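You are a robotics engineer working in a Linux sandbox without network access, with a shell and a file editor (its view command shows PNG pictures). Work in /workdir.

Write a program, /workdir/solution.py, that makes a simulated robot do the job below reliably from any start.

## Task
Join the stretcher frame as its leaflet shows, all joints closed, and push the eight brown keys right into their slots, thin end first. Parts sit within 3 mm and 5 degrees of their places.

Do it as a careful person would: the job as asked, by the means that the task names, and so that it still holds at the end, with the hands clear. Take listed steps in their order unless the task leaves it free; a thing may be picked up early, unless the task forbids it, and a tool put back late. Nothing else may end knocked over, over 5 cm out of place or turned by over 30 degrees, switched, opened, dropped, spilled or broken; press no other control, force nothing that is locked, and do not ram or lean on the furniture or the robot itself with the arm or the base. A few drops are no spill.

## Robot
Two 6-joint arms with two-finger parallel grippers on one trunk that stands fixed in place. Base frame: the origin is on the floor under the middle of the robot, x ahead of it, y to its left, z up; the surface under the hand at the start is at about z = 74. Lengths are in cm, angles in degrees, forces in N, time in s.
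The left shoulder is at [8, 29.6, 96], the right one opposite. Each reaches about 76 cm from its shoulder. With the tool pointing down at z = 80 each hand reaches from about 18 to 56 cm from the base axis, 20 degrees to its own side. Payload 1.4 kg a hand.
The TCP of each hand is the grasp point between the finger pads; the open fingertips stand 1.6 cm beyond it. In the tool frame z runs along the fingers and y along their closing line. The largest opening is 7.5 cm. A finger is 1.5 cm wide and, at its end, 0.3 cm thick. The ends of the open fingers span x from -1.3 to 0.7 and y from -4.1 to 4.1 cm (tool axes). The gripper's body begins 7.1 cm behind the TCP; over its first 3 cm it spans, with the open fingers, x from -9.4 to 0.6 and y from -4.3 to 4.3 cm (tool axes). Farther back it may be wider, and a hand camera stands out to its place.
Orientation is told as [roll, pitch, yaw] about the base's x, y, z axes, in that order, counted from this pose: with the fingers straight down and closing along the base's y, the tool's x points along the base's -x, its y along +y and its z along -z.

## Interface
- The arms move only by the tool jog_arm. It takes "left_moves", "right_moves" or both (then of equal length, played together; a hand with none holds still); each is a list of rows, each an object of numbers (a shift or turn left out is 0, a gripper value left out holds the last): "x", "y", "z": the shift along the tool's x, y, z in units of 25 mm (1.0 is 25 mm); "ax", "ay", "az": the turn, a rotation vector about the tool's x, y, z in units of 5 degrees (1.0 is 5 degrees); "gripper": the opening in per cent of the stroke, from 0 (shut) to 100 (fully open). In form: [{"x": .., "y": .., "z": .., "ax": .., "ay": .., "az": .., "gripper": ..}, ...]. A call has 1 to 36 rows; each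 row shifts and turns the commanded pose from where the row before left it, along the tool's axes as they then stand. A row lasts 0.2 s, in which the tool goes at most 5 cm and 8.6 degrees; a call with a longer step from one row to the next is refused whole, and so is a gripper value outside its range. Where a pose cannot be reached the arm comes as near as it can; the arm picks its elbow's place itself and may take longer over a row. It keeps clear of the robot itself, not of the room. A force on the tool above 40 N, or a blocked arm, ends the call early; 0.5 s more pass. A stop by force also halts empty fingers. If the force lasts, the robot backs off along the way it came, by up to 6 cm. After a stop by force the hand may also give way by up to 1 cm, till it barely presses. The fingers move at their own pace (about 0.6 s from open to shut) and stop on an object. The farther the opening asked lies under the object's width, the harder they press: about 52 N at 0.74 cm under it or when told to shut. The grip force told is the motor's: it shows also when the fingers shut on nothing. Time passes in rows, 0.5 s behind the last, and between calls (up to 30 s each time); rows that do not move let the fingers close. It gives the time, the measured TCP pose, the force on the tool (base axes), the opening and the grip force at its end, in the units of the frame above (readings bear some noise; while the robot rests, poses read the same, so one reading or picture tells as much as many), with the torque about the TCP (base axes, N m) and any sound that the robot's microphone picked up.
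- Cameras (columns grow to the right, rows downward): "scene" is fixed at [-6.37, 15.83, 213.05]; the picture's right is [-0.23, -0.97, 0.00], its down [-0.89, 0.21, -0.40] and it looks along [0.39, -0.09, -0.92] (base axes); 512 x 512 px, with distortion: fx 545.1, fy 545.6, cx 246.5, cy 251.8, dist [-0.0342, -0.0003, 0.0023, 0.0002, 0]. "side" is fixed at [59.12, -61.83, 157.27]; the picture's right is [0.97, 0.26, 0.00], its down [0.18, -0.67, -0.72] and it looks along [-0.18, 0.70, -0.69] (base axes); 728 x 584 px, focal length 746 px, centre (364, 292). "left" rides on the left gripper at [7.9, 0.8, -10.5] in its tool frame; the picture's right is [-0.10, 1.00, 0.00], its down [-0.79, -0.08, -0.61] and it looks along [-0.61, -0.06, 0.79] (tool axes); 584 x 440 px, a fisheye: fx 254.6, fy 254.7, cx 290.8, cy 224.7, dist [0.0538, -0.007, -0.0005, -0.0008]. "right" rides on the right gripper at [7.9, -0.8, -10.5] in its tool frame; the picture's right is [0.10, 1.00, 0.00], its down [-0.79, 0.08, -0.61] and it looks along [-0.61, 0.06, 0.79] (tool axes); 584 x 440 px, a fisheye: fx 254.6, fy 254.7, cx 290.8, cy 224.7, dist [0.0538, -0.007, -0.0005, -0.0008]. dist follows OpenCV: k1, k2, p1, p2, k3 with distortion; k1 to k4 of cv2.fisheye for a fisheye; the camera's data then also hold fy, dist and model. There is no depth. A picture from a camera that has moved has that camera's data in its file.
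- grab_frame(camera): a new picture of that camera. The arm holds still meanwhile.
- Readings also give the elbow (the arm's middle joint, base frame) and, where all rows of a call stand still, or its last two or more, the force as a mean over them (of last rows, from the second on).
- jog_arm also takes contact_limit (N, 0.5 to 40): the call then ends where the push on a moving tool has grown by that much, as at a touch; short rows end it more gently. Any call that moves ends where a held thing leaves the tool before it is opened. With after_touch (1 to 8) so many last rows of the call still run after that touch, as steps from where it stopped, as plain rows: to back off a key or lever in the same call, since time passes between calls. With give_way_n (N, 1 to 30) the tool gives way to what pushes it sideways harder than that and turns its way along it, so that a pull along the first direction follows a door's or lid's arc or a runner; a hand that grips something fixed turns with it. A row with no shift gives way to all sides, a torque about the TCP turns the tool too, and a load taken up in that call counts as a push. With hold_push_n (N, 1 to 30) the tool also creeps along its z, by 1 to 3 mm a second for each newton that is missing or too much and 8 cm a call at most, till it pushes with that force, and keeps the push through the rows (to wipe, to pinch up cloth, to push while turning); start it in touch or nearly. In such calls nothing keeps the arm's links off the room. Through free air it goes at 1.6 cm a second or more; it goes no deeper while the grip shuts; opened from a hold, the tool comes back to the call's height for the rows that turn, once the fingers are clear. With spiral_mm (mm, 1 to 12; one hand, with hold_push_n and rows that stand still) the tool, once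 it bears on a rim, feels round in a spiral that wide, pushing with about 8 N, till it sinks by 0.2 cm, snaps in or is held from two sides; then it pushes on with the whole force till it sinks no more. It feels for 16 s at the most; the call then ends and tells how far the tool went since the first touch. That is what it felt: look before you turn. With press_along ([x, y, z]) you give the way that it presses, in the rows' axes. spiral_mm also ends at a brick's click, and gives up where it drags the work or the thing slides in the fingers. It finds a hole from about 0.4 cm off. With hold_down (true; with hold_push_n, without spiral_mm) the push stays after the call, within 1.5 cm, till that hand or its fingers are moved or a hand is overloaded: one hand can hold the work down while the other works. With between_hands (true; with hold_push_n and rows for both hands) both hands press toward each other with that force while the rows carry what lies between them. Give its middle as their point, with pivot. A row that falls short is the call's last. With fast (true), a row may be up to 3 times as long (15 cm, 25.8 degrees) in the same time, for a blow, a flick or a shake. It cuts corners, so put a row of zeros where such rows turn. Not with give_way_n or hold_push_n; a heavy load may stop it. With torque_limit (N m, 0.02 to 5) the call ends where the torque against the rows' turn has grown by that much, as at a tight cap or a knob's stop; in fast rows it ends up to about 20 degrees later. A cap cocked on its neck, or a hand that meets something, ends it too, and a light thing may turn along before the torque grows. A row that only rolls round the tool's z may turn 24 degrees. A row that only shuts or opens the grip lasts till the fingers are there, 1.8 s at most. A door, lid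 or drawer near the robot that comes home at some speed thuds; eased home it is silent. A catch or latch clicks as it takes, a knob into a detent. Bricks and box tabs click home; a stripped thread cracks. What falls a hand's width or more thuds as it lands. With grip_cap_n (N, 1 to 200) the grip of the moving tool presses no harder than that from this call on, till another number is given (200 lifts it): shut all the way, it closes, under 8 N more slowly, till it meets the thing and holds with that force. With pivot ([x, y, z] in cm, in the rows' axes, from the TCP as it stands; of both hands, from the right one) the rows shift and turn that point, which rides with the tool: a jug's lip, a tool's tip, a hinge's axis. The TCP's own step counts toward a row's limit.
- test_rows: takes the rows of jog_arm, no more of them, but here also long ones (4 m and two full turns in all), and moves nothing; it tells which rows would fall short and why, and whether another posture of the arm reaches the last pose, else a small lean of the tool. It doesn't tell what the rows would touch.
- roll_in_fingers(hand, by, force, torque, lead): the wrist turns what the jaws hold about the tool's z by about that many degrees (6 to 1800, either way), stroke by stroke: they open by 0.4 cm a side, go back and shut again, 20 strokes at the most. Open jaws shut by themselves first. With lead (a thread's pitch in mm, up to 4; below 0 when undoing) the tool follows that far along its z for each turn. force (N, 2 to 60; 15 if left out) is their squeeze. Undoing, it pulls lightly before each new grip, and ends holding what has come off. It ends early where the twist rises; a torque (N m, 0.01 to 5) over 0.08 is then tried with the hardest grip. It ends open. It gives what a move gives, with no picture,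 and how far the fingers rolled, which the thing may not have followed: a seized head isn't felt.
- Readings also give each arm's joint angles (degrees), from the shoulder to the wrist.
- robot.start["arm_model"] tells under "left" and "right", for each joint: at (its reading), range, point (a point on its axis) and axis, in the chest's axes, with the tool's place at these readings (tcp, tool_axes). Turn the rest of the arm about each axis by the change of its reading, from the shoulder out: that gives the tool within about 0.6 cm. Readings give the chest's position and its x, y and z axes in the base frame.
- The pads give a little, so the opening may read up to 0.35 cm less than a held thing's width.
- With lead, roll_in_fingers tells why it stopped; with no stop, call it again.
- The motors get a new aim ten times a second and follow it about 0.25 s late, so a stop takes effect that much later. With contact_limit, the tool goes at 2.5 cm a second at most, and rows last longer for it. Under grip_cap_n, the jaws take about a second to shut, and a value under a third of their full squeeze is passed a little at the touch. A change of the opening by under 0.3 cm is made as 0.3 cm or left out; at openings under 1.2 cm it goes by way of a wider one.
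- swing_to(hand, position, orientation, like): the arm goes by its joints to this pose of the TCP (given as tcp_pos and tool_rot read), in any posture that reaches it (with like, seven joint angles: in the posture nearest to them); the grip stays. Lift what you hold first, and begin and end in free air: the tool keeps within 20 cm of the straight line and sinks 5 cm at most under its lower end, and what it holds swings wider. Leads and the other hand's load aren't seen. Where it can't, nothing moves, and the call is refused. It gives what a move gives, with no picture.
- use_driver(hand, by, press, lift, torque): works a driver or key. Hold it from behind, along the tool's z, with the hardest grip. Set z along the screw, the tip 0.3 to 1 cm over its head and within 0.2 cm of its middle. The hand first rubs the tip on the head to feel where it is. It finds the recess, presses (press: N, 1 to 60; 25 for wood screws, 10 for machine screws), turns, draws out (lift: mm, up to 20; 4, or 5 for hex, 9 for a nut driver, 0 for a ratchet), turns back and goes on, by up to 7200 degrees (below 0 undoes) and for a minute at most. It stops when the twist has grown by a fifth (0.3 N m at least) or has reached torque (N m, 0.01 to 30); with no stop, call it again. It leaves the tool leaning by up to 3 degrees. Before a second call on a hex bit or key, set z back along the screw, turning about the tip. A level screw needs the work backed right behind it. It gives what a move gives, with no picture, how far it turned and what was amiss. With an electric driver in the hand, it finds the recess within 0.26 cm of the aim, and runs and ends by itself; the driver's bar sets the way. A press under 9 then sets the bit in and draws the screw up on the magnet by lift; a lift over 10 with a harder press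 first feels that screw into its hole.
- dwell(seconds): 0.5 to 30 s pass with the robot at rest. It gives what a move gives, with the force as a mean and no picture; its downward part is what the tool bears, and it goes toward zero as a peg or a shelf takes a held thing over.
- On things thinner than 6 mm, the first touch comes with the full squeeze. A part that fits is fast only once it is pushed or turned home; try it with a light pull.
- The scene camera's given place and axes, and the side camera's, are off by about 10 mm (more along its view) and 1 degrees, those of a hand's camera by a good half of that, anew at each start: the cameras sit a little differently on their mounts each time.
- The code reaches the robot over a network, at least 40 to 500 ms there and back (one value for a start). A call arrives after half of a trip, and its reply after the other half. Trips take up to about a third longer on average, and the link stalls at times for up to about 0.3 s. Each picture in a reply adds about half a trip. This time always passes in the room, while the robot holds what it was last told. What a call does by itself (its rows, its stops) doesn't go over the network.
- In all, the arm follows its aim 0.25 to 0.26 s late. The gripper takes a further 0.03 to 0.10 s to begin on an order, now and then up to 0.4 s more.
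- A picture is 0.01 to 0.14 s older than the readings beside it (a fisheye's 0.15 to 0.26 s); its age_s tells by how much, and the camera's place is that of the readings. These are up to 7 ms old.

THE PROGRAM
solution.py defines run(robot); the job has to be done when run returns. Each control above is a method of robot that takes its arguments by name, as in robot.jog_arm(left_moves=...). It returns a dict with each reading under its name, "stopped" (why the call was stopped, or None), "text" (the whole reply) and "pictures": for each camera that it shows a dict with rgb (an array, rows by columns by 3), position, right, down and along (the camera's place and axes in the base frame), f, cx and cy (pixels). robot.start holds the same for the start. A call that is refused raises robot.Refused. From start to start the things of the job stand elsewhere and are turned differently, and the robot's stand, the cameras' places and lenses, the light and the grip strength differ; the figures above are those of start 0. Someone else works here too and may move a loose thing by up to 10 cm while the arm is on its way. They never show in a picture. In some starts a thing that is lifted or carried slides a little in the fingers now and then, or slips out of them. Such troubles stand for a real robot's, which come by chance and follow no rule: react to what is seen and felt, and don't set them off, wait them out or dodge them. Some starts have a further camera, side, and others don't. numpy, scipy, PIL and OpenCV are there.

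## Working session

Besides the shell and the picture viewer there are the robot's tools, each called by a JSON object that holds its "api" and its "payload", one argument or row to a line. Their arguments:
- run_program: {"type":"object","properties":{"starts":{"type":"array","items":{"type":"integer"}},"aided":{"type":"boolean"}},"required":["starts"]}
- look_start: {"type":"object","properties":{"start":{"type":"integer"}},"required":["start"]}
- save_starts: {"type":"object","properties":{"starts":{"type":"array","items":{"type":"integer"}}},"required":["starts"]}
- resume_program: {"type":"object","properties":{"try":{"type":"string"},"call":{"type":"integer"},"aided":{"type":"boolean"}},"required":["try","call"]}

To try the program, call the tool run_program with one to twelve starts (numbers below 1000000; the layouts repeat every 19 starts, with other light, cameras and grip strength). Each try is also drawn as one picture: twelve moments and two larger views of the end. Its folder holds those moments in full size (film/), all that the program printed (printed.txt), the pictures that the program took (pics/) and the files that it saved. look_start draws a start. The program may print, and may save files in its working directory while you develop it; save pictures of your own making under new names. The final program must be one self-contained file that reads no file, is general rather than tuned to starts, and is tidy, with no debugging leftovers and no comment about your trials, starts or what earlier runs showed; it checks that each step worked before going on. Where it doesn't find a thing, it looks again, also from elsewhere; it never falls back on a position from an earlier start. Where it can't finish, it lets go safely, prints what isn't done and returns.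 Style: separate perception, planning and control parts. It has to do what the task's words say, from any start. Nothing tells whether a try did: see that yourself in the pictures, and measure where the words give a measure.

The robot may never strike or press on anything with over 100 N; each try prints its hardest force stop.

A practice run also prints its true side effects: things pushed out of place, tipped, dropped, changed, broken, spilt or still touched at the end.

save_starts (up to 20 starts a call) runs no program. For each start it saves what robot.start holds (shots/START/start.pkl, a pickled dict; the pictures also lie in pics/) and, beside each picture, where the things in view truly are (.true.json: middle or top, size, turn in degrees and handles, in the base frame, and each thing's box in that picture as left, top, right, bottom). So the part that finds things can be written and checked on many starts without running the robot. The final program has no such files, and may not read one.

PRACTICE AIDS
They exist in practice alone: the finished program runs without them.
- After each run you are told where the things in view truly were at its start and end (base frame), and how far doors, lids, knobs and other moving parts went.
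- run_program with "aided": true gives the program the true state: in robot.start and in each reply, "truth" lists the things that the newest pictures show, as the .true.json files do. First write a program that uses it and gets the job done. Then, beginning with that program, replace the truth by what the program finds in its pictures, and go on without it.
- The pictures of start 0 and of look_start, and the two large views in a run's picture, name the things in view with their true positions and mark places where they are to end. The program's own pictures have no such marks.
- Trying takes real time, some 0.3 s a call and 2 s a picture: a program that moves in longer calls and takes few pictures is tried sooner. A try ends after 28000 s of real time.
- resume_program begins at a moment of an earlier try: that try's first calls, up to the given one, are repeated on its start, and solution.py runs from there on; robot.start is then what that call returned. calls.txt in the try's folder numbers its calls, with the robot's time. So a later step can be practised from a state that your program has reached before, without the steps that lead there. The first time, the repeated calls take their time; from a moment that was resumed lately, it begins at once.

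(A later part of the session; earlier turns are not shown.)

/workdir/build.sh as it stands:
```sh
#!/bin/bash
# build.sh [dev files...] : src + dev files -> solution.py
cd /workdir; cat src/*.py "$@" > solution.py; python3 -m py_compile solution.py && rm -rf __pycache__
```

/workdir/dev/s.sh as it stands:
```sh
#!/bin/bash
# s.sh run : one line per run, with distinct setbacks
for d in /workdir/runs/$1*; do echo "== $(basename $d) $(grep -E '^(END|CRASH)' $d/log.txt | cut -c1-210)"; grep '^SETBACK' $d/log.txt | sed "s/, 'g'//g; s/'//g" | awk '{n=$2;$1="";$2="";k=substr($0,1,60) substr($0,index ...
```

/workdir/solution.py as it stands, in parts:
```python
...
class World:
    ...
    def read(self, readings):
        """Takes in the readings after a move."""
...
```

{"api": "run_program", "payload": {
  "starts": [125,7001,7002,7003,7004,7005,7006,7007,7008,7009,7010,7011]
}}

```text
start 125: the program ran to its end; ended at 159 s after 73 calls; force stops 0; side effects: none; picture: runs/062_start125/film.png
truly, at the start (base frame, cm): stamped stretcher bar middle [64.0, 10.1, 75.7], turned -79.0 degrees; long stretcher bar middle [34.3, -6.2, 75.7], turned 92.0 degrees; short stretcher bar middle [37.1, 39.2, 75.7], turned 165.0 degrees; short stretcher bar middle [49.3, 15.5, 75.7], turned 134.0 degrees; cross brace middle [58.5, 41.9, 75.7], turned 19.0 degrees; canvas key middle [43.7, -15.1, 75.9], turned 180.0 degrees; canvas key middle [43.7, -23.1, 75.9], turned -180.0 degrees; canvas key middle [48.9, -15.1, 75.9], turned 180.0 degrees; canvas key middle [48.9, -23.1, 75.9], turned -180.0 degrees; canvas key middle [54.1, -15.1, 75.9], turned 180.0 degrees; canvas key middle [54.1, -23.1, 75.9], turned -180.0 degrees; canvas key middle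 [59.3, -15.1, 75.9], turned 180.0 degrees; canvas key middle [59.3, -23.1, 75.9], turned -180.0 degrees; paint box middle [53.8, -47.0, 75.3], turned -90.0 degrees; yellow small tube middle [54.4, -53.6, 75.4], turned 90.0 degrees; green small tube middle [54.4, -40.4, 75.4], turned -90.0 degrees
truly, at the end (base frame, cm): stamped stretcher bar middle [64.0, 10.1, 75.7], turned -79.0 degrees; long stretcher bar middle [34.3, -6.2, 75.7], turned 92.0 degrees; short stretcher bar middle [37.1, 39.2, 75.7], turned 165.0 degrees; short stretcher bar middle [46.0, 17.0, 75.7], turned 90.0 degrees; cross brace middle [48.9, -1.4, 75.7], turned 120.0 degrees; canvas key middle [43.7, -15.1, 75.9], turned 180.0 degrees; canvas key middle [43.7, -23.1, 75.9], turned -180.0 degrees; canvas key middle [48.9, -15.1, 75.9], turned 180.0 degrees; canvas key middle [48.9, -23.1, 75.9], turned -180.0 degrees; canvas key middle [54.1, -15.1, 75.9], turned 180.0 degrees; canvas key middle [54.1, -23.1, 75.9], turned -180.0 degrees; canvas key middle [59.3, -15.1, 75.9], turned 180.0 degrees; canvas key middle [59.3, -23.1, 75.9], turned -180.0 degrees; dipper cup middle [39.0, 56.5, 75.7], turned 90.0 degrees; head rail middle [39.0, 68.5, 74.6], turned -90.0 degrees; dipper cup middle [47.0, 56.5, 75.7], turned 90.0 degrees
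Stopped: dev stop
Not done: the frame is not joined, and the keys are not in.

start 7001: the program ran to its end; ended at 155 s after 64 calls; force stops 0; side effects: none; picture: runs/062_start7001/film.png
truly, at the start (base frame, cm): stamped stretcher bar middle [64.3, 7.3, 75.7], turned 91.0 degrees; long stretcher bar middle [31.5, 17.7, 75.7], turned 93.0 degrees; short stretcher bar middle [47.3, 15.2, 75.7], turned 73.0 degrees; short stretcher bar middle [43.2, 47.9, 75.7], turned 102.0 degrees; cross brace middle [57.3, 39.1, 75.7], turned 76.0 degrees; canvas key middle [33.5, -15.4, 75.9], turned -174.0 degrees; canvas key middle [34.3, -23.3, 75.9], turned -174.0 degrees; canvas key middle [38.7, -14.8, 75.9], turned -174.0 degrees; canvas key middle [39.5, -22.8, 75.9], turned -174.0 degrees; canvas key middle [43.9, -14.3, 75.9], turned -174.0 degrees; canvas key middle [44.7, -22.3, 75.9], turned -174.0 degrees; canvas key middle [49.0, -13.8, 75.9], turned -174.0 degrees; canvas key middle [49.9, -21.7, 75.9], turned -174.0 degrees; paint box middle [48.8, -47.0, 75.3], turned -90.0 degrees; green small tube middle [49.4, -40.4, 75.4], turned -90.0 degrees; yellow small tube middle [49.4, -53.6, 75.4], turned 90.0 degrees
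truly, at the end (base frame, cm): stamped stretcher bar middle [64.3, 7.3, 75.7], turned 91.0 degrees; long stretcher bar middle [28.9, 26.2, 75.7], turned 90.0 degrees; short stretcher bar middle [47.3, 15.2, 75.7], turned 73.0 degrees; short stretcher bar middle [43.2, 47.9, 75.7], turned 102.0 degrees; cross brace middle [48.3, 1.6, 75.7], turned 90.0 degrees; canvas key middle [33.5, -15.4, 75.9], turned -174.0 degrees; canvas key middle [34.3, -23.3, 75.9], turned -174.0 degrees; canvas key middle [38.7, -14.8, 75.9], turned -174.0 degrees; canvas key middle [39.5, -22.8, 75.9], turned -174.0 degrees; canvas key middle [43.9, -14.3, 75.9], turned -174.0 degrees; canvas key middle [44.7, -22.3, 75.9], turned -174.0 degrees; canvas key middle [49.0, -13.8, 75.9], turned -174.0 degrees; canvas key middle [49.9, -21.7, 75.9], turned -174.0 degrees; dipper cup middle [34.0, 56.5, 75.7], turned 90.0 degrees; head rail middle [34.0, 68.5, 74.6], turned -90.0 degrees; dipper cup middle [42.0, 56.5, 75.7], turned 90.0 degrees
Stopped: dev stop
Not done: the frame is not joined, and the keys are not in.

start 7002: the program ran to its end; ended at 164 s after 78 calls; force stops 0; side effects: none; picture: runs/062_start7002/film.png
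truly, at the start (base frame, cm): stamped stretcher bar middle [65.2, -2.2, 75.7], turned -80.0 degrees; long stretcher bar middle [42.9, 13.4, 75.7], turned 79.0 degrees; short stretcher bar middle [43.2, 38.5, 75.7], turned -89.0 degrees; short stretcher bar middle [40.1, 45.8, 75.7], turned 94.0 degrees; cross brace middle [72.9, 43.8, 75.7], turned 77.0 degrees; canvas key middle [34.8, -12.1, 75.9], turned 179.0 degrees; canvas key middle [34.7, -20.1, 75.9], turned 179.0 degrees; canvas key middle [40.0, -12.2, 75.9], turned 179.0 degrees; canvas key middle [39.9, -20.2, 75.9], turned 179.0 degrees; canvas key middle [45.2, -12.2, 75.9], turned 179.0 degrees; canvas key middle [45.1, -20.2, 75.9], turned 179.0 degrees; canvas key middle [50.4, -12.3, 75.9], turned 179.0 degrees; canvas key middle [50.3, -20.3, 75.9], turned 179.0 degrees; key rest middle [42.6, -16.6, 74.8], turned -91.0 degrees; dipper cup middle [34.0, 56.5, 75.7], turned 90.0 degrees; dipper cup middle [42.0, 56.5, 75.7], turned 90.0 degrees
truly, at the end (base frame, cm): stamped stretcher bar middle [65.2, -2.2, 75.7], turned -80.0 degrees; long stretcher bar middle [29.3, 23.9, 75.7], turned 89.0 degrees; short stretcher bar middle [40.1, -0.6, 75.7], turned -91.0 degrees; short stretcher bar middle [40.6, 48.3, 75.7], turned 89.0 degrees; cross brace middle [72.9, 43.8, 75.7], turned 77.0 degrees; canvas key middle [34.8, -12.1, 75.9], turned 179.0 degrees; canvas key middle [34.7, -20.1, 75.9], turned 179.0 degrees; canvas key middle [40.0, -12.2, 75.9], turned 179.0 degrees; canvas key middle [39.9, -20.2, 75.9], turned 179.0 degrees; canvas key middle [45.2, -12.2, 75.9], turned 179.0 degrees; canvas key middle [45.1, -20.2, 75.9], turned 179.0 degrees; canvas key middle [50.4, -12.3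, 75.9], turned 179.0 degrees; canvas key middle [50.3, -20.3, 75.9], turned 179.0 degrees; dipper cup middle [34.0, 56.5, 75.7], turned 90.0 degrees; head rail middle [34.0, 68.5, 74.6], turned -90.0 degrees; dipper cup middle [42.0, 56.5, 75.7], turned 90.0 degrees
Stopped: dev stop
Not done: the frame is not joined, and the keys are not in.

start 7003: the program ran to its end; ended at 166 s after 74 calls; force stops 0; side effects: none; picture: runs/062_start7003/film.png
truly, at the start (base frame, cm): stamped stretcher bar middle [64.0, 10.1, 75.7], turned -79.0 degrees; long stretcher bar middle [34.3, -6.2, 75.7], turned 92.0 degrees; short stretcher bar middle [37.1, 39.2, 75.7], turned 165.0 degrees; short stretcher bar middle [49.3, 15.5, 75.7], turned 134.0 degrees; cross brace middle [58.5, 41.9, 75.7], turned 19.0 degrees; canvas key middle [43.7, -15.1, 75.9], turned 180.0 degrees; canvas key middle [43.7, -23.1, 75.9], turned -180.0 degrees; canvas key middle [48.9, -15.1, 75.9], turned 180.0 degrees; canvas key middle [48.9, -23.1, 75.9], turned -180.0 degrees; canvas key middle [54.1, -15.1, 75.9], turned 180.0 degrees; canvas key middle [54.1, -23.1, 75.9], turned -180.0 degrees; canvas key middle [59.3, -15.1, 75.9], turned 180.0 degrees; canvas key middle [59.3, -23.1, 75.9], turned -180.0 degrees; dipper cup middle [39.0, 56.5, 75.7], turned 90.0 degrees; dipper cup middle [47.0, 56.5, 75.7], turned 90.0 degrees; paint box middle [53.8, -47.0, 75.3], turned -90.0 degrees
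truly, at the end (base frame, cm): stamped stretcher bar middle [55.7, 29.0, 75.7], turned -90.0 degrees; long stretcher bar middle [34.3, -6.2, 75.7], turned 92.0 degrees; short stretcher bar middle [37.1, 39.2, 75.7], turned 165.0 degrees; short stretcher bar middle [45.1, 20.1, 75.7], turned 91.0 degrees; cross brace middle [48.1, 1.8, 75.7], turned 120.0 degrees; canvas key middle [43.7, -15.1, 75.9], turned 180.0 degrees; canvas key middle [43.7, -23.1, 75.9], turned -180.0 degrees; canvas key middle [48.9, -15.1, 75.9], turned 180.0 degrees; canvas key middle [48.9, -23.1, 75.9], turned -180.0 degrees; canvas key middle [54.1, -15.1, 75.9], turned 180.0 degrees; canvas key middle [54.1, -23.1, 75.9], turned -180.0 degrees; canvas key middle [59.3, -15.1, 75.9], turned 180.0 degrees; canvas key middle [59.3, -23.1, 75.9], turned -180.0 degrees; dipper cup middle [39.0, 56.5, 75.7], turned 90.0 degrees; head rail middle [39.0, 68.5, 74.6], turned -90.0 degrees; dipper cup middle [47.0, 56.5, 75.7], turned 90.0 degrees
Stopped: dev stop
Not done: the frame is not joined, and the keys are not in.

start 7004: the program ran to its end; ended at 175 s after 76 calls; force stops 0; side effects: none; picture: runs/062_start7004/film.png
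truly, at the start (base frame, cm): stamped stretcher bar middle [55.9, 17.9, 75.7], turned -94.0 degrees; long stretcher bar middle [27.6, 24.7, 75.7], turned 90.0 degrees; short stretcher bar middle [40.8, 21.0, 75.7], turned -65.0 degrees; short stretcher bar middle [49.5, 51.7, 75.7], turned 121.0 degrees; cross brace middle [40.7, 37.6, 75.7], turned 101.0 degrees; canvas key middle [40.6, -10.8, 75.9], turned 180.0 degrees; canvas key middle [40.6, -18.8, 75.9], turned 180.0 degrees; canvas key middle [45.8, -10.9, 75.9], turned 180.0 degrees; canvas key middle [45.8, -18.9, 75.9], turned 180.0 degrees; canvas key middle [51.0, -10.9, 75.9], turned 180.0 degrees; canvas key middle [51.0, -18.9, 75.9], turned 180.0 degrees; canvas key middle [56.2, -10.9, 75.9], turned 180.0 degrees; canvas key middle [56.2, -18.9, 75.9], turned 180.0 degrees; paint box middle [43.8, -42.0, 75.3], turned -90.0 degrees; yellow small tube middle [44.4, -48.6, 75.4], turned 90.0 degrees; green small tube middle [44.4, -35.4, 75.4], turned -90.0 degrees
truly, at the end (base frame, cm): stamped stretcher bar middle [55.9, 17.9, 75.7], turned -94.0 degrees; long stretcher bar middle [24.0, 18.2, 75.7], turned 90.0 degrees; short stretcher bar middle [29.6, -12.5, 75.7], turned 150.0 degrees; short stretcher bar middle [49.5, 51.7, 75.7], turned 121.0 degrees; cross brace middle [32.3, 48.9, 75.7], turned 120.0 degrees; canvas key middle [40.6, -10.8, 75.9], turned 180.0 degrees; canvas key middle [40.6, -18.8, 75.9], turned 180.0 degrees; canvas key middle [45.8, -10.9, 75.9], turned 180.0 degrees; canvas key middle [45.8, -18.9, 75.9], turned 180.0 degrees; canvas key middle [51.0, -10.9, 75.9], turned 180.0 degrees; canvas key middle [51.0, -18.9, 75.9], turned 180.0 degrees; canvas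 key middle [56.2, -10.9, 75.9], turned 180.0 degrees; canvas key middle [56.2, -18.9, 75.9], turned 180.0 degrees; dipper cup middle [29.0, 61.5, 75.7], turned 90.0 degrees; dipper cup middle [37.0, 61.5, 75.7], turned 90.0 degrees; star knob middle [36.5, 70.0, 74.7], turned 90.0 degrees
Stopped: dev stop
Not done: the frame is not joined, and the keys are not in.

start 7005: the program ran to its end; ended at 185 s after 74 calls; force stops 0; side effects: none; picture: runs/062_start7005/film.png
truly, at the start (base frame, cm): stamped stretcher bar middle [67.3, -15.2, 75.7], turned 90.0 degrees; long stretcher bar middle [35.2, -0.3, 75.7], turned 90.0 degrees; short stretcher bar middle [50.1, 33.5, 75.7], turned -10.0 degrees; short stretcher bar middle [45.3, -0.6, 75.7], turned 30.0 degrees; cross brace middle [63.2, 32.3, 75.7], turned 8.0 degrees; canvas key middle [44.4, -23.0, 75.9], turned 176.0 degrees; canvas key middle [43.9, -31.0, 75.9], turned 176.0 degrees; canvas key middle [49.6, -23.4, 75.9], turned 176.0 degrees; canvas key middle [49.1, -31.4, 75.9], turned 176.0 degrees; canvas key middle [54.8, -23.8, 75.9], turned 176.0 degrees; canvas key middle [54.2, -31.8, 75.9], turned 176.0 degrees; canvas key middle [60.0, -24.1, 75.9], turned 176.0 degrees; canvas key middle [59.4, -32.1, 75.9], turned 176.0 degrees; dipper cup middle [39.0, 46.5, 75.7], turned 90.0 degrees; dipper cup middle [47.0, 46.5, 75.7], turned 90.0 degrees; head rail middle [39.0, 58.5, 74.6], turned -90.0 degrees
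truly, at the end (base frame, cm): stamped stretcher bar middle [53.5, 9.2, 75.7], turned 90.0 degrees; long stretcher bar middle [33.8, 2.9, 75.7], turned 90.0 degrees; short stretcher bar middle [50.1, 33.5, 75.7], turned -10.0 degrees; short stretcher bar middle [45.3, -0.6, 75.7], turned 30.0 degrees; cross brace middle [63.2, 32.3, 75.7], turned 8.0 degrees; canvas key middle [44.4, -23.0, 75.9], turned 176.0 degrees; canvas key middle [43.9, -31.0, 75.9], turned 176.0 degrees; canvas key middle [49.6, -23.4, 75.9], turned 176.0 degrees; canvas key middle [49.1, -31.4, 75.9], turned 176.0 degrees; canvas key middle [54.8, -23.8, 75.9], turned 176.0 degrees; canvas key middle [54.2, -31.8, 75.9], turned 176.0 degrees; canvas key middle [60.0, -24.1, 75.9], turned 176.0 degrees; canvas key middle [59.4, -32.1, 75.9], turned 176.0 degrees; dipper cup middle [39.0, 46.5, 75.7], turned 90.0 degrees; head rail middle [39.0, 58.5, 74.6], turned -90.0 degrees; star knob middle [46.5, 55.0, 74.7], turned 90.0 degrees
Stopped: dev stop
Not done: the frame is not joined, and the keys are not in.

start 7006: the program ran to its end; ended at 166 s after 71 calls; force stops 0; side effects: none; picture: runs/062_start7006/film.png
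truly, at the start (base frame, cm): stamped stretcher bar middle [62.6, 10.1, 75.7], turned -92.0 degrees; long stretcher bar middle [31.0, 9.9, 75.7], turned 92.0 degrees; short stretcher bar middle [47.4, -0.1, 75.7], turned 63.0 degrees; short stretcher bar middle [45.4, 30.0, 75.7], turned 121.0 degrees; cross brace middle [48.4, 19.1, 75.7], turned -100.0 degrees; canvas key middle [39.8, -18.7, 75.9], turned -174.0 degrees; canvas key middle [40.7, -26.7, 75.9], turned -174.0 degrees; canvas key middle [45.0, -18.2, 75.9], turned -174.0 degrees; canvas key middle [45.9, -26.1, 75.9], turned -174.0 degrees; canvas key middle [50.2, -17.6, 75.9], turned -174.0 degrees; canvas key middle [51.1, -25.5, 75.9], turned -174.0 degrees; canvas key middle [55.3, -17.0, 75.9], turned -174.0 degrees; canvas key middle [56.2, -24.9, 75.9], turned -174.0 degrees; key rest middle [48.1, -22.3, 74.8], turned -84.0 degrees; green small tube middle [49.4, -45.4, 75.4], turned -90.0 degrees; black small tube middle [54.6, -45.4, 75.4], turned -90.0 degrees
truly, at the end (base frame, cm): stamped stretcher bar middle [62.6, 10.1, 75.7], turned -92.0 degrees; long stretcher bar middle [28.8, 24.1, 75.7], turned 90.0 degrees; short stretcher bar middle [47.4, -0.1, 75.7], turned 63.0 degrees; short stretcher bar middle [37.1, -9.7, 75.7], turned -60.0 degrees; cross brace middle [40.0, 14.8, 75.7], turned -90.0 degrees; canvas key middle [39.8, -18.7, 75.9], turned -174.0 degrees; canvas key middle [40.7, -26.7, 75.9], turned -174.0 degrees; canvas key middle [45.0, -18.2, 75.9], turned -174.0 degrees; canvas key middle [45.9, -26.1, 75.9], turned -174.0 degrees; canvas key middle [50.2, -17.6, 75.9], turned -174.0 degrees; canvas key middle [51.1, -25.5, 75.9], turned -174.0 degrees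; canvas key middle [55.3, -17.0, 75.9], turned -174.0 degrees; canvas key middle [56.2, -24.9, 75.9], turned -174.0 degrees; dipper cup middle [34.0, 51.5, 75.7], turned 90.0 degrees; head rail middle [34.0, 63.5, 74.6], turned -90.0 degrees; dipper cup middle [42.0, 51.5, 75.7], turned 90.0 degrees
Stopped: dev stop
Not done: the frame is not joined, and the keys are not in.

start 7007: the program ran to its end; ended at 186 s after 76 calls; force stops 0; side effects: none; picture: runs/062_start7007/film.png
truly, at the start (base frame, cm): stamped stretcher bar middle [64.7, 14.9, 75.7], turned -91.0 degrees; long stretcher bar middle [59.1, 28.1, 75.7], turned 92.0 degrees; short stretcher bar middle [38.5, 28.9, 75.7], turned -16.0 degrees; short stretcher bar middle [48.5, 27.8, 75.7], turned 166.0 degrees; cross brace middle [72.9, 24.7, 75.7], turned -177.0 degrees; canvas key middle [38.5, -9.6, 75.9], turned -177.0 degrees; canvas key middle [38.9, -17.6, 75.9], turned -177.0 degrees; canvas key middle [43.7, -9.3, 75.9], turned -177.0 degrees; canvas key middle [44.1, -17.3, 75.9], turned -177.0 degrees; canvas key middle [48.9, -9.0, 75.9], turned -177.0 degrees; canvas key middle [49.3, -17.0, 75.9], turned -177.0 degrees; canvas key middle [54.1, -8.8, 75.9], turned -177.0 degrees; canvas key middle [54.5, -16.8, 75.9], turned -177.0 degrees; dipper cup middle [39.0, 61.5, 75.7], turned 90.0 degrees; paint box middle [53.8, -42.0, 75.3], turned -90.0 degrees; yellow small tube middle [54.4, -48.6, 75.4], turned 90.0 degrees
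truly, at the end (base frame, cm): stamped stretcher bar middle [64.7, 14.9, 75.7], turned -91.0 degrees; long stretcher bar middle [33.6, 32.0, 75.7], turned 90.0 degrees; short stretcher bar middle [44.7, 44.2, 75.7], turned 90.0 degrees; short stretcher bar middle [48.5, 27.8, 75.7], turned 166.0 degrees; cross brace middle [71.3, 24.6, 75.7], turned -170.0 degrees; canvas key middle [38.5, -9.6, 75.9], turned -177.0 degrees; canvas key middle [38.9, -17.6, 75.9], turned -177.0 degrees; canvas key middle [43.7, -9.3, 75.9], turned -177.0 degrees; canvas key middle [44.1, -17.3, 75.9], turned -177.0 degrees; canvas key middle [48.9, -9.0, 75.9], turned -177.0 degrees; canvas key middle [49.3, -17.0, 75.9], turned -177.0 degrees; canvas key middle [54.1, -8.8, 75.9], turned -177.0 degrees; canvas key middle [54.5, -16.8, 75.9], turned -177.0 degrees; dipper cup middle [39.0, 61.5, 75.7], turned 90.0 degrees; dipper cup middle [47.0, 61.5, 75.7], turned 90.0 degrees; head rail middle [39.0, 73.5, 74.6], turned -90.0 degrees
Stopped: dev stop
Not done: the frame is not joined, and the keys are not in.

start 7008: the program ran to its end; ended at 122 s after 63 calls; force stops 0; side effects: none; picture: runs/062_start7008/film.png
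truly, at the start (base frame, cm): stamped stretcher bar middle [70.5, -4.1, 75.7], turned -92.0 degrees; long stretcher bar middle [43.0, -5.2, 75.7], turned -93.0 degrees; short stretcher bar middle [56.1, 21.3, 75.7], turned -161.0 degrees; short stretcher bar middle [54.5, -11.9, 75.7], turned -24.0 degrees; cross brace middle [71.7, 24.3, 75.7], turned -109.0 degrees; canvas key middle [43.4, -30.9, 75.9], turned 178.0 degrees; canvas key middle [43.2, -38.9, 75.9], turned 178.0 degrees; canvas key middle [48.6, -31.0, 75.9], turned 178.0 degrees; canvas key middle [48.4, -39.0, 75.9], turned 178.0 degrees; canvas key middle [53.8, -31.2, 75.9], turned 178.0 degrees; canvas key middle [53.6, -39.2, 75.9], turned 178.0 degrees; canvas key middle [59.0, -31.4, 75.9], turned 178.0 degrees; canvas key middle [58.8, -39.4, 75.9], turned 178.0 degrees; green small tube middle [54.4, -55.4, 75.4], turned -90.0 degrees; paint box middle [53.8, -62.0, 75.3], turned -90.0 degrees
truly, at the end (base frame, cm): stamped stretcher bar middle [70.5, -4.1, 75.7], turned -92.0 degrees; long stretcher bar middle [34.1, -2.2, 75.7], turned 90.0 degrees; short stretcher bar middle [56.1, 21.3, 75.7], turned -161.0 degrees; short stretcher bar middle [45.2, 6.9, 75.7], turned -90.0 degrees; cross brace middle [71.7, 24.3, 75.7], turned -109.0 degrees; canvas key middle [43.4, -30.9, 75.9], turned 178.0 degrees; canvas key middle [43.2, -38.9, 75.9], turned 178.0 degrees; canvas key middle [48.6, -31.0, 75.9], turned 178.0 degrees; canvas key middle [48.4, -39.0, 75.9], turned 178.0 degrees; canvas key middle [53.8, -31.2, 75.9], turned 178.0 degrees; canvas key middle [53.6, -39.2, 75.9], turned 178.0 degrees; canvas key middle [59.0, -31.4, 75.9], turned 178.0 degrees; canvas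 key middle [58.8, -39.4, 75.9], turned 178.0 degrees; head rail middle [39.0, 53.5, 74.6], turned -90.0 degrees; dipper cup middle [39.0, 41.5, 75.7], turned 90.0 degrees; star knob middle [46.5, 50.0, 74.7], turned 90.0 degrees
Stopped: dev stop
Not done: the frame is not joined, and the keys are not in.

start 7009: the program ran to its end; ended at 177 s after 69 calls; force stops 0; side effects: none; picture: runs/062_start7009/film.png
truly, at the start (base frame, cm): stamped stretcher bar middle [62.4, 5.3, 75.7], turned -87.0 degrees; long stretcher bar middle [35.7, 7.6, 75.7], turned 83.0 degrees; short stretcher bar middle [40.5, 31.5, 75.7], turned -90.0 degrees; short stretcher bar middle [43.4, 41.1, 75.7], turned 92.0 degrees; cross brace middle [50.8, 18.9, 75.7], turned -159.0 degrees; canvas key middle [38.0, -20.4, 75.9], turned -173.0 degrees; canvas key middle [39.0, -28.3, 75.9], turned -173.0 degrees; canvas key middle [43.1, -19.8, 75.9], turned -173.0 degrees; canvas key middle [44.1, -27.7, 75.9], turned -173.0 degrees; canvas key middle [48.3, -19.1, 75.9], turned -173.0 degrees; canvas key middle [49.3, -27.1, 75.9], turned -173.0 degrees; canvas key middle [53.5, -18.5, 75.9], turned -173.0 degrees; canvas key middle [54.4, -26.4, 75.9], turned -173.0 degrees; green small tube middle [49.4, -45.4, 75.4], turned -90.0 degrees; paint box middle [48.8, -52.0, 75.3], turned -90.0 degrees; yellow small tube middle [49.4, -58.6, 75.4], turned 90.0 degrees
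truly, at the end (base frame, cm): stamped stretcher bar middle [62.4, 5.3, 75.7], turned -87.0 degrees; long stretcher bar middle [28.6, 22.8, 75.7], turned 91.0 degrees; short stretcher bar middle [40.5, 31.5, 75.7], turned -90.0 degrees; short stretcher bar middle [43.4, 41.1, 75.7], turned 92.0 degrees; cross brace middle [37.2, -1.8, 75.7], turned -89.0 degrees; canvas key middle [38.0, -20.4, 75.9], turned -173.0 degrees; canvas key middle [39.0, -28.3, 75.9], turned -173.0 degrees; canvas key middle [43.1, -19.8, 75.9], turned -173.0 degrees; canvas key middle [44.1, -27.7, 75.9], turned -173.0 degrees; canvas key middle [48.3, -19.1, 75.9], turned -173.0 degrees; canvas key middle [49.3, -27.1, 75.9], turned -173.0 degrees; canvas key middle [53.5, -18.5, 75.9], turned -173.0 degrees; canvas key middle [54.4, -26.4, 75.9], turned -173.0 degrees; dipper cup middle [34.0, 51.5, 75.7], turned 90.0 degrees; head rail middle [34.0, 63.5, 74.6], turned -90.0 degrees; dipper cup middle [42.0, 51.5, 75.7], turned 90.0 degrees
Stopped: dev stop
Not done: the frame is not joined, and the keys are not in.

start 7010: the program ran to its end; ended at 132 s after 64 calls; force stops 0; side effects: none; picture: runs/062_start7010/film.png
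truly, at the start (base frame, cm): stamped stretcher bar middle [63.5, -4.3, 75.7], turned -92.0 degrees; long stretcher bar middle [35.0, -2.9, 75.7], turned 90.0 degrees; short stretcher bar middle [49.5, 15.1, 75.7], turned -83.0 degrees; short stretcher bar middle [56.2, 28.8, 75.7], turned 161.0 degrees; cross brace middle [52.3, -0.8, 75.7], turned -39.0 degrees; canvas key middle [41.3, -29.8, 75.9], turned 178.0 degrees; canvas key middle [41.0, -37.8, 75.9], turned 178.0 degrees; canvas key middle [46.5, -30.0, 75.9], turned 178.0 degrees; canvas key middle [46.2, -38.0, 75.9], turned 178.0 degrees; canvas key middle [51.7, -30.1, 75.9], turned 178.0 degrees; canvas key middle [51.4, -38.1, 75.9], turned 178.0 degrees; canvas key middle [56.9, -30.3, 75.9], turned 178.0 degrees; canvas key middle [56.6, -38.3, 75.9], turned 178.0 degrees; dipper cup middle [39.0, 41.5, 75.7], turned 90.0 degrees; head rail middle [39.0, 53.5, 74.6], turned -90.0 degrees; dipper cup middle [47.0, 41.5, 75.7], turned 90.0 degrees
truly, at the end (base frame, cm): stamped stretcher bar middle [63.5, -4.3, 75.7], turned -92.0 degrees; long stretcher bar middle [33.6, 0.3, 75.7], turned 90.0 degrees; short stretcher bar middle [41.9, 30.9, 75.7], turned -120.0 degrees; short stretcher bar middle [56.2, 28.8, 75.7], turned 161.0 degrees; cross brace middle [52.3, -0.8, 75.7], turned -39.0 degrees; canvas key middle [41.3, -29.8, 75.9], turned 178.0 degrees; canvas key middle [41.0, -37.8, 75.9], turned 178.0 degrees; canvas key middle [46.5, -30.0, 75.9], turned 178.0 degrees; canvas key middle [46.2, -38.0, 75.9], turned 178.0 degrees; canvas key middle [51.7, -30.1, 75.9], turned 178.0 degrees; canvas key middle [51.4, -38.1, 75.9], turned 178.0 degrees; canvas key middle [56.9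, -30.3, 75.9], turned 178.0 degrees; canvas key middle [56.6, -38.3, 75.9], turned 178.0 degrees; head rail middle [39.0, 53.5, 74.6], turned -90.0 degrees; dipper cup middle [39.0, 41.5, 75.7], turned 90.0 degrees; star knob middle [46.5, 50.0, 74.7], turned 90.0 degrees
Stopped: dev stop
Not done: the frame is not joined, and the keys are not in.

start 7011: the program ran to its end; ended at 149 s after 75 calls; force stops 0; side effects: none; picture: runs/062_start7011/film.png
truly, at the start (base frame, cm): stamped stretcher bar middle [63.6, 36.6, 75.7], turned -105.0 degrees; long stretcher bar middle [31.4, 15.6, 75.7], turned 93.0 degrees; short stretcher bar middle [50.4, 9.7, 75.7], turned 176.0 degrees; short stretcher bar middle [48.7, 46.9, 75.7], turned -33.0 degrees; cross brace middle [45.0, 23.0, 75.7], turned 84.0 degrees; canvas key middle [39.1, -7.5, 75.9], turned -177.0 degrees; canvas key middle [39.5, -15.5, 75.9], turned -177.0 degrees; canvas key middle [44.3, -7.2, 75.9], turned -177.0 degrees; canvas key middle [44.7, -15.2, 75.9], turned -177.0 degrees; canvas key middle [49.5, -7.0, 75.9], turned -177.0 degrees; canvas key middle [49.9, -14.9, 75.9], turned -177.0 degrees; canvas key middle [54.6, -6.7, 75.9], turned -177.0 degrees; canvas key middle [55.0, -14.7, 75.9], turned -177.0 degrees; paint box middle [48.8, -42.0, 75.3], turned -90.0 degrees; green small tube middle [49.4, -35.4, 75.4], turned -90.0 degrees; yellow small tube middle [49.4, -48.6, 75.4], turned 90.0 degrees
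truly, at the end (base frame, cm): stamped stretcher bar middle [63.6, 36.6, 75.7], turned -105.0 degrees; long stretcher bar middle [29.8, 29.3, 75.7], turned 90.0 degrees; short stretcher bar middle [50.4, 9.7, 75.7], turned 176.0 degrees; short stretcher bar middle [49.3, 53.5, 75.7], turned -91.0 degrees; cross brace middle [37.7, 4.7, 75.7], turned 90.0 degrees; canvas key middle [39.1, -7.5, 75.9], turned -177.0 degrees; canvas key middle [39.5, -15.5, 75.9], turned -177.0 degrees; canvas key middle [44.3, -7.2, 75.9], turned -177.0 degrees; canvas key middle [44.7, -15.2, 75.9], turned -177.0 degrees; canvas key middle [49.5, -7.0, 75.9], turned -177.0 degrees; canvas key middle [49.9, -14.9, 75.9], turned -177.0 degrees; canvas key middle [54.6, -6.7, 75.9], turned -177.0 degrees; canvas key middle [55.0, -14.7, 75.9], turned -177.0 degrees; dipper cup middle [34.0, 61.5, 75.7], turned 90.0 degrees; dipper cup middle [42.0, 61.5, 75.7], turned 90.0 degrees; head rail middle [34.0, 73.5, 74.6], turned -90.0 degrees
Stopped: dev stop
Not done: the frame is not joined, and the keys are not in.
```

```bash
cd /workdir && cp -r src dev/src_063 && ./build.sh && wc -l solution.py && python3 -c "import ast;ast.parse(open('solution.py').read())" && awk 'length>125' solution.py | wc -l && grep -nE "STOP_AT|harness|TODO|debug|print\(" solution.py | head -20; dev/s.sh 062 | tail -30
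```

```text
3417 solution.py
0
1715:def footprint(shape):
1887:        sway = 0.12 * np.abs(footprint(shape)[:, 0])
1902:                load = apply(poses, footprint(shape))
2052:            cells = cells_of(apply(beyond @ pose((0, -0.5, 0)), footprint(LONG)))
2082:        points = apply(spots, footprint(shape))
2095:        return [thing for thing in self.space(*without).things if within(apply(thing.pose, footprint(thing.shape)), zones)]
2138:            cost += 2 * REGRASP * within(apply(np.linalg.inv(spots) @ thing.pose, footprint(thing.shape)), zones)
2157:        room = space.room()[cells_of(apply(ways, footprint(KEY)))]
2196:                cells = cells_of(apply(np.array(poses), footprint(bar.shape)))
2634:        return min(self.planner.space(thing).rise(apply(thing.pose, footprint(thing.shape)), 0.0), 0.0)
3096:            print("Stopped:", reason)
3116:            self.skills.view(apply(bar.pose, footprint(bar.shape) * (1, 1, -1)))
3170:                self.skills.view(apply(thing.pose, footprint(thing.shape) * (1, 1, -1)))
3194:                view = self.skills.view(apply(bar.pose, footprint(bar.shape) * (0.7, 1, -1)))
3407:            print("Not done: the frame is not joined, and the keys are not in.")
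3411:            print("Not done: a joint is not closed.")
3413:            print(f"Not done: {missing} of the keys are not right in.")
== 062_start125 END 72 S1(64.6,9.6,100)f8.0 L2(34.8,-6.4,-88)f7.0 s3(46.6,16.7,-0)f4.7 b4(49.4,-1.7,-150)f0.0 s5(37.9,38.9,74)f3.3 171s cpu 22
== 062_start7001 END 63 S1(64.1,7.2,-89)f2.8 L2(28.7,26.2,-90)f3.6 s3(43.0,47.8,12)f3.3 b4(48.1,1.5,180)f0.0 s5(47.0,15.2,-17)f8.0 161s cpu 25
== 062_start7002 END 77 S1(65.7,-1.8,101)f8.0 L2(29.4,24.0,-90)f3.8 b3(73.0,44.3,168)f0.0 s4(40.5,-0.5,180)f2.9 s5(40.5,48.5,-0)f3.6 193s cpu 29
== 062_start7003 END 73 S1(57.1,28.0,90)f8.0 L2(35.3,-7.4,-88)f3.9 b3(49.3,0.5,-151)f0.0 s4(38.4,38.1,74)f3.4 s5(46.3,18.8,0)f6.9 175s cpu 21
== 062_start7004 END 75 L1(23.4,17.9,-90)f7.4 S2(55.4,17.6,86)f8.0 s3(49.0,51.5,31)f3.0 b4(31.7,48.6,30)f0.0 s5(28.9,-12.8,60)f4.6 196s cpu 29
== 062_start7005 END 73 S1(53.6,10.4,-90)f2.5 L2(33.8,3.9,-90)f8.0 b3(63.4,33.5,98)f0.0 s4(45.4,0.5,-60)f3.7 s5(50.2,34.7,-100)f2.1 184s cpu 23
== 062_start7006 END 70 L1(27.8,24.0,-90)f4.4 S2(61.7,9.9,88)f8.0 s3(36.2,-9.8,-150)f4.3 b4(39.1,14.7,-180)f0.0 s5(46.5,-0.2,-27)f8.0 188s cpu 26
== 062_start7007 END 75 L1(33.3,31.9,-90)f1.3 S2(64.4,15.0,89)f8.0 b3(71.1,24.7,101)f0.0 s4(44.4,44.2,0)f3.3 s5(48.2,27.8,76)f8.0 190s cpu 24
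== 062_start7008 END 62 S1(69.7,-3.6,88)f8.0 L2(33.2,-1.8,-90)f8.0 b3(70.9,24.8,161)f0.0 s4(44.3,7.2,-180)f3.5 s5(55.3,21.8,109)f5.2 153s cpu 21
== 062_start7009 END 68 S1(63.0,4.3,92)f8.0 L2(29.3,22.1,-90)f6.4 s3(44.4,40.2,1)f1.8 b4(37.7,-2.6,180)f0.0 s5(41.4,30.7,179)f5.1 182s cpu 23
== 062_start7010 END 63 L1(33.1,0.1,-90)f1.5 S2(63.0,-4.8,87)f8.0 s3(41.7,30.6,150)f3.2 b4(51.8,-1.2,50)f0.0 s5(56.1,28.5,70)f5.6 160s cpu 21
== 062_start7011 END 74 L1(29.5,30.1,-90)f4.0 S2(63.4,37.5,75)f8.0 s3(49.0,54.5,180)f2.7 b4(37.5,5.5,180)f0.0 s5(50.2,10.6,86)f8.0 178s cpu 25
```

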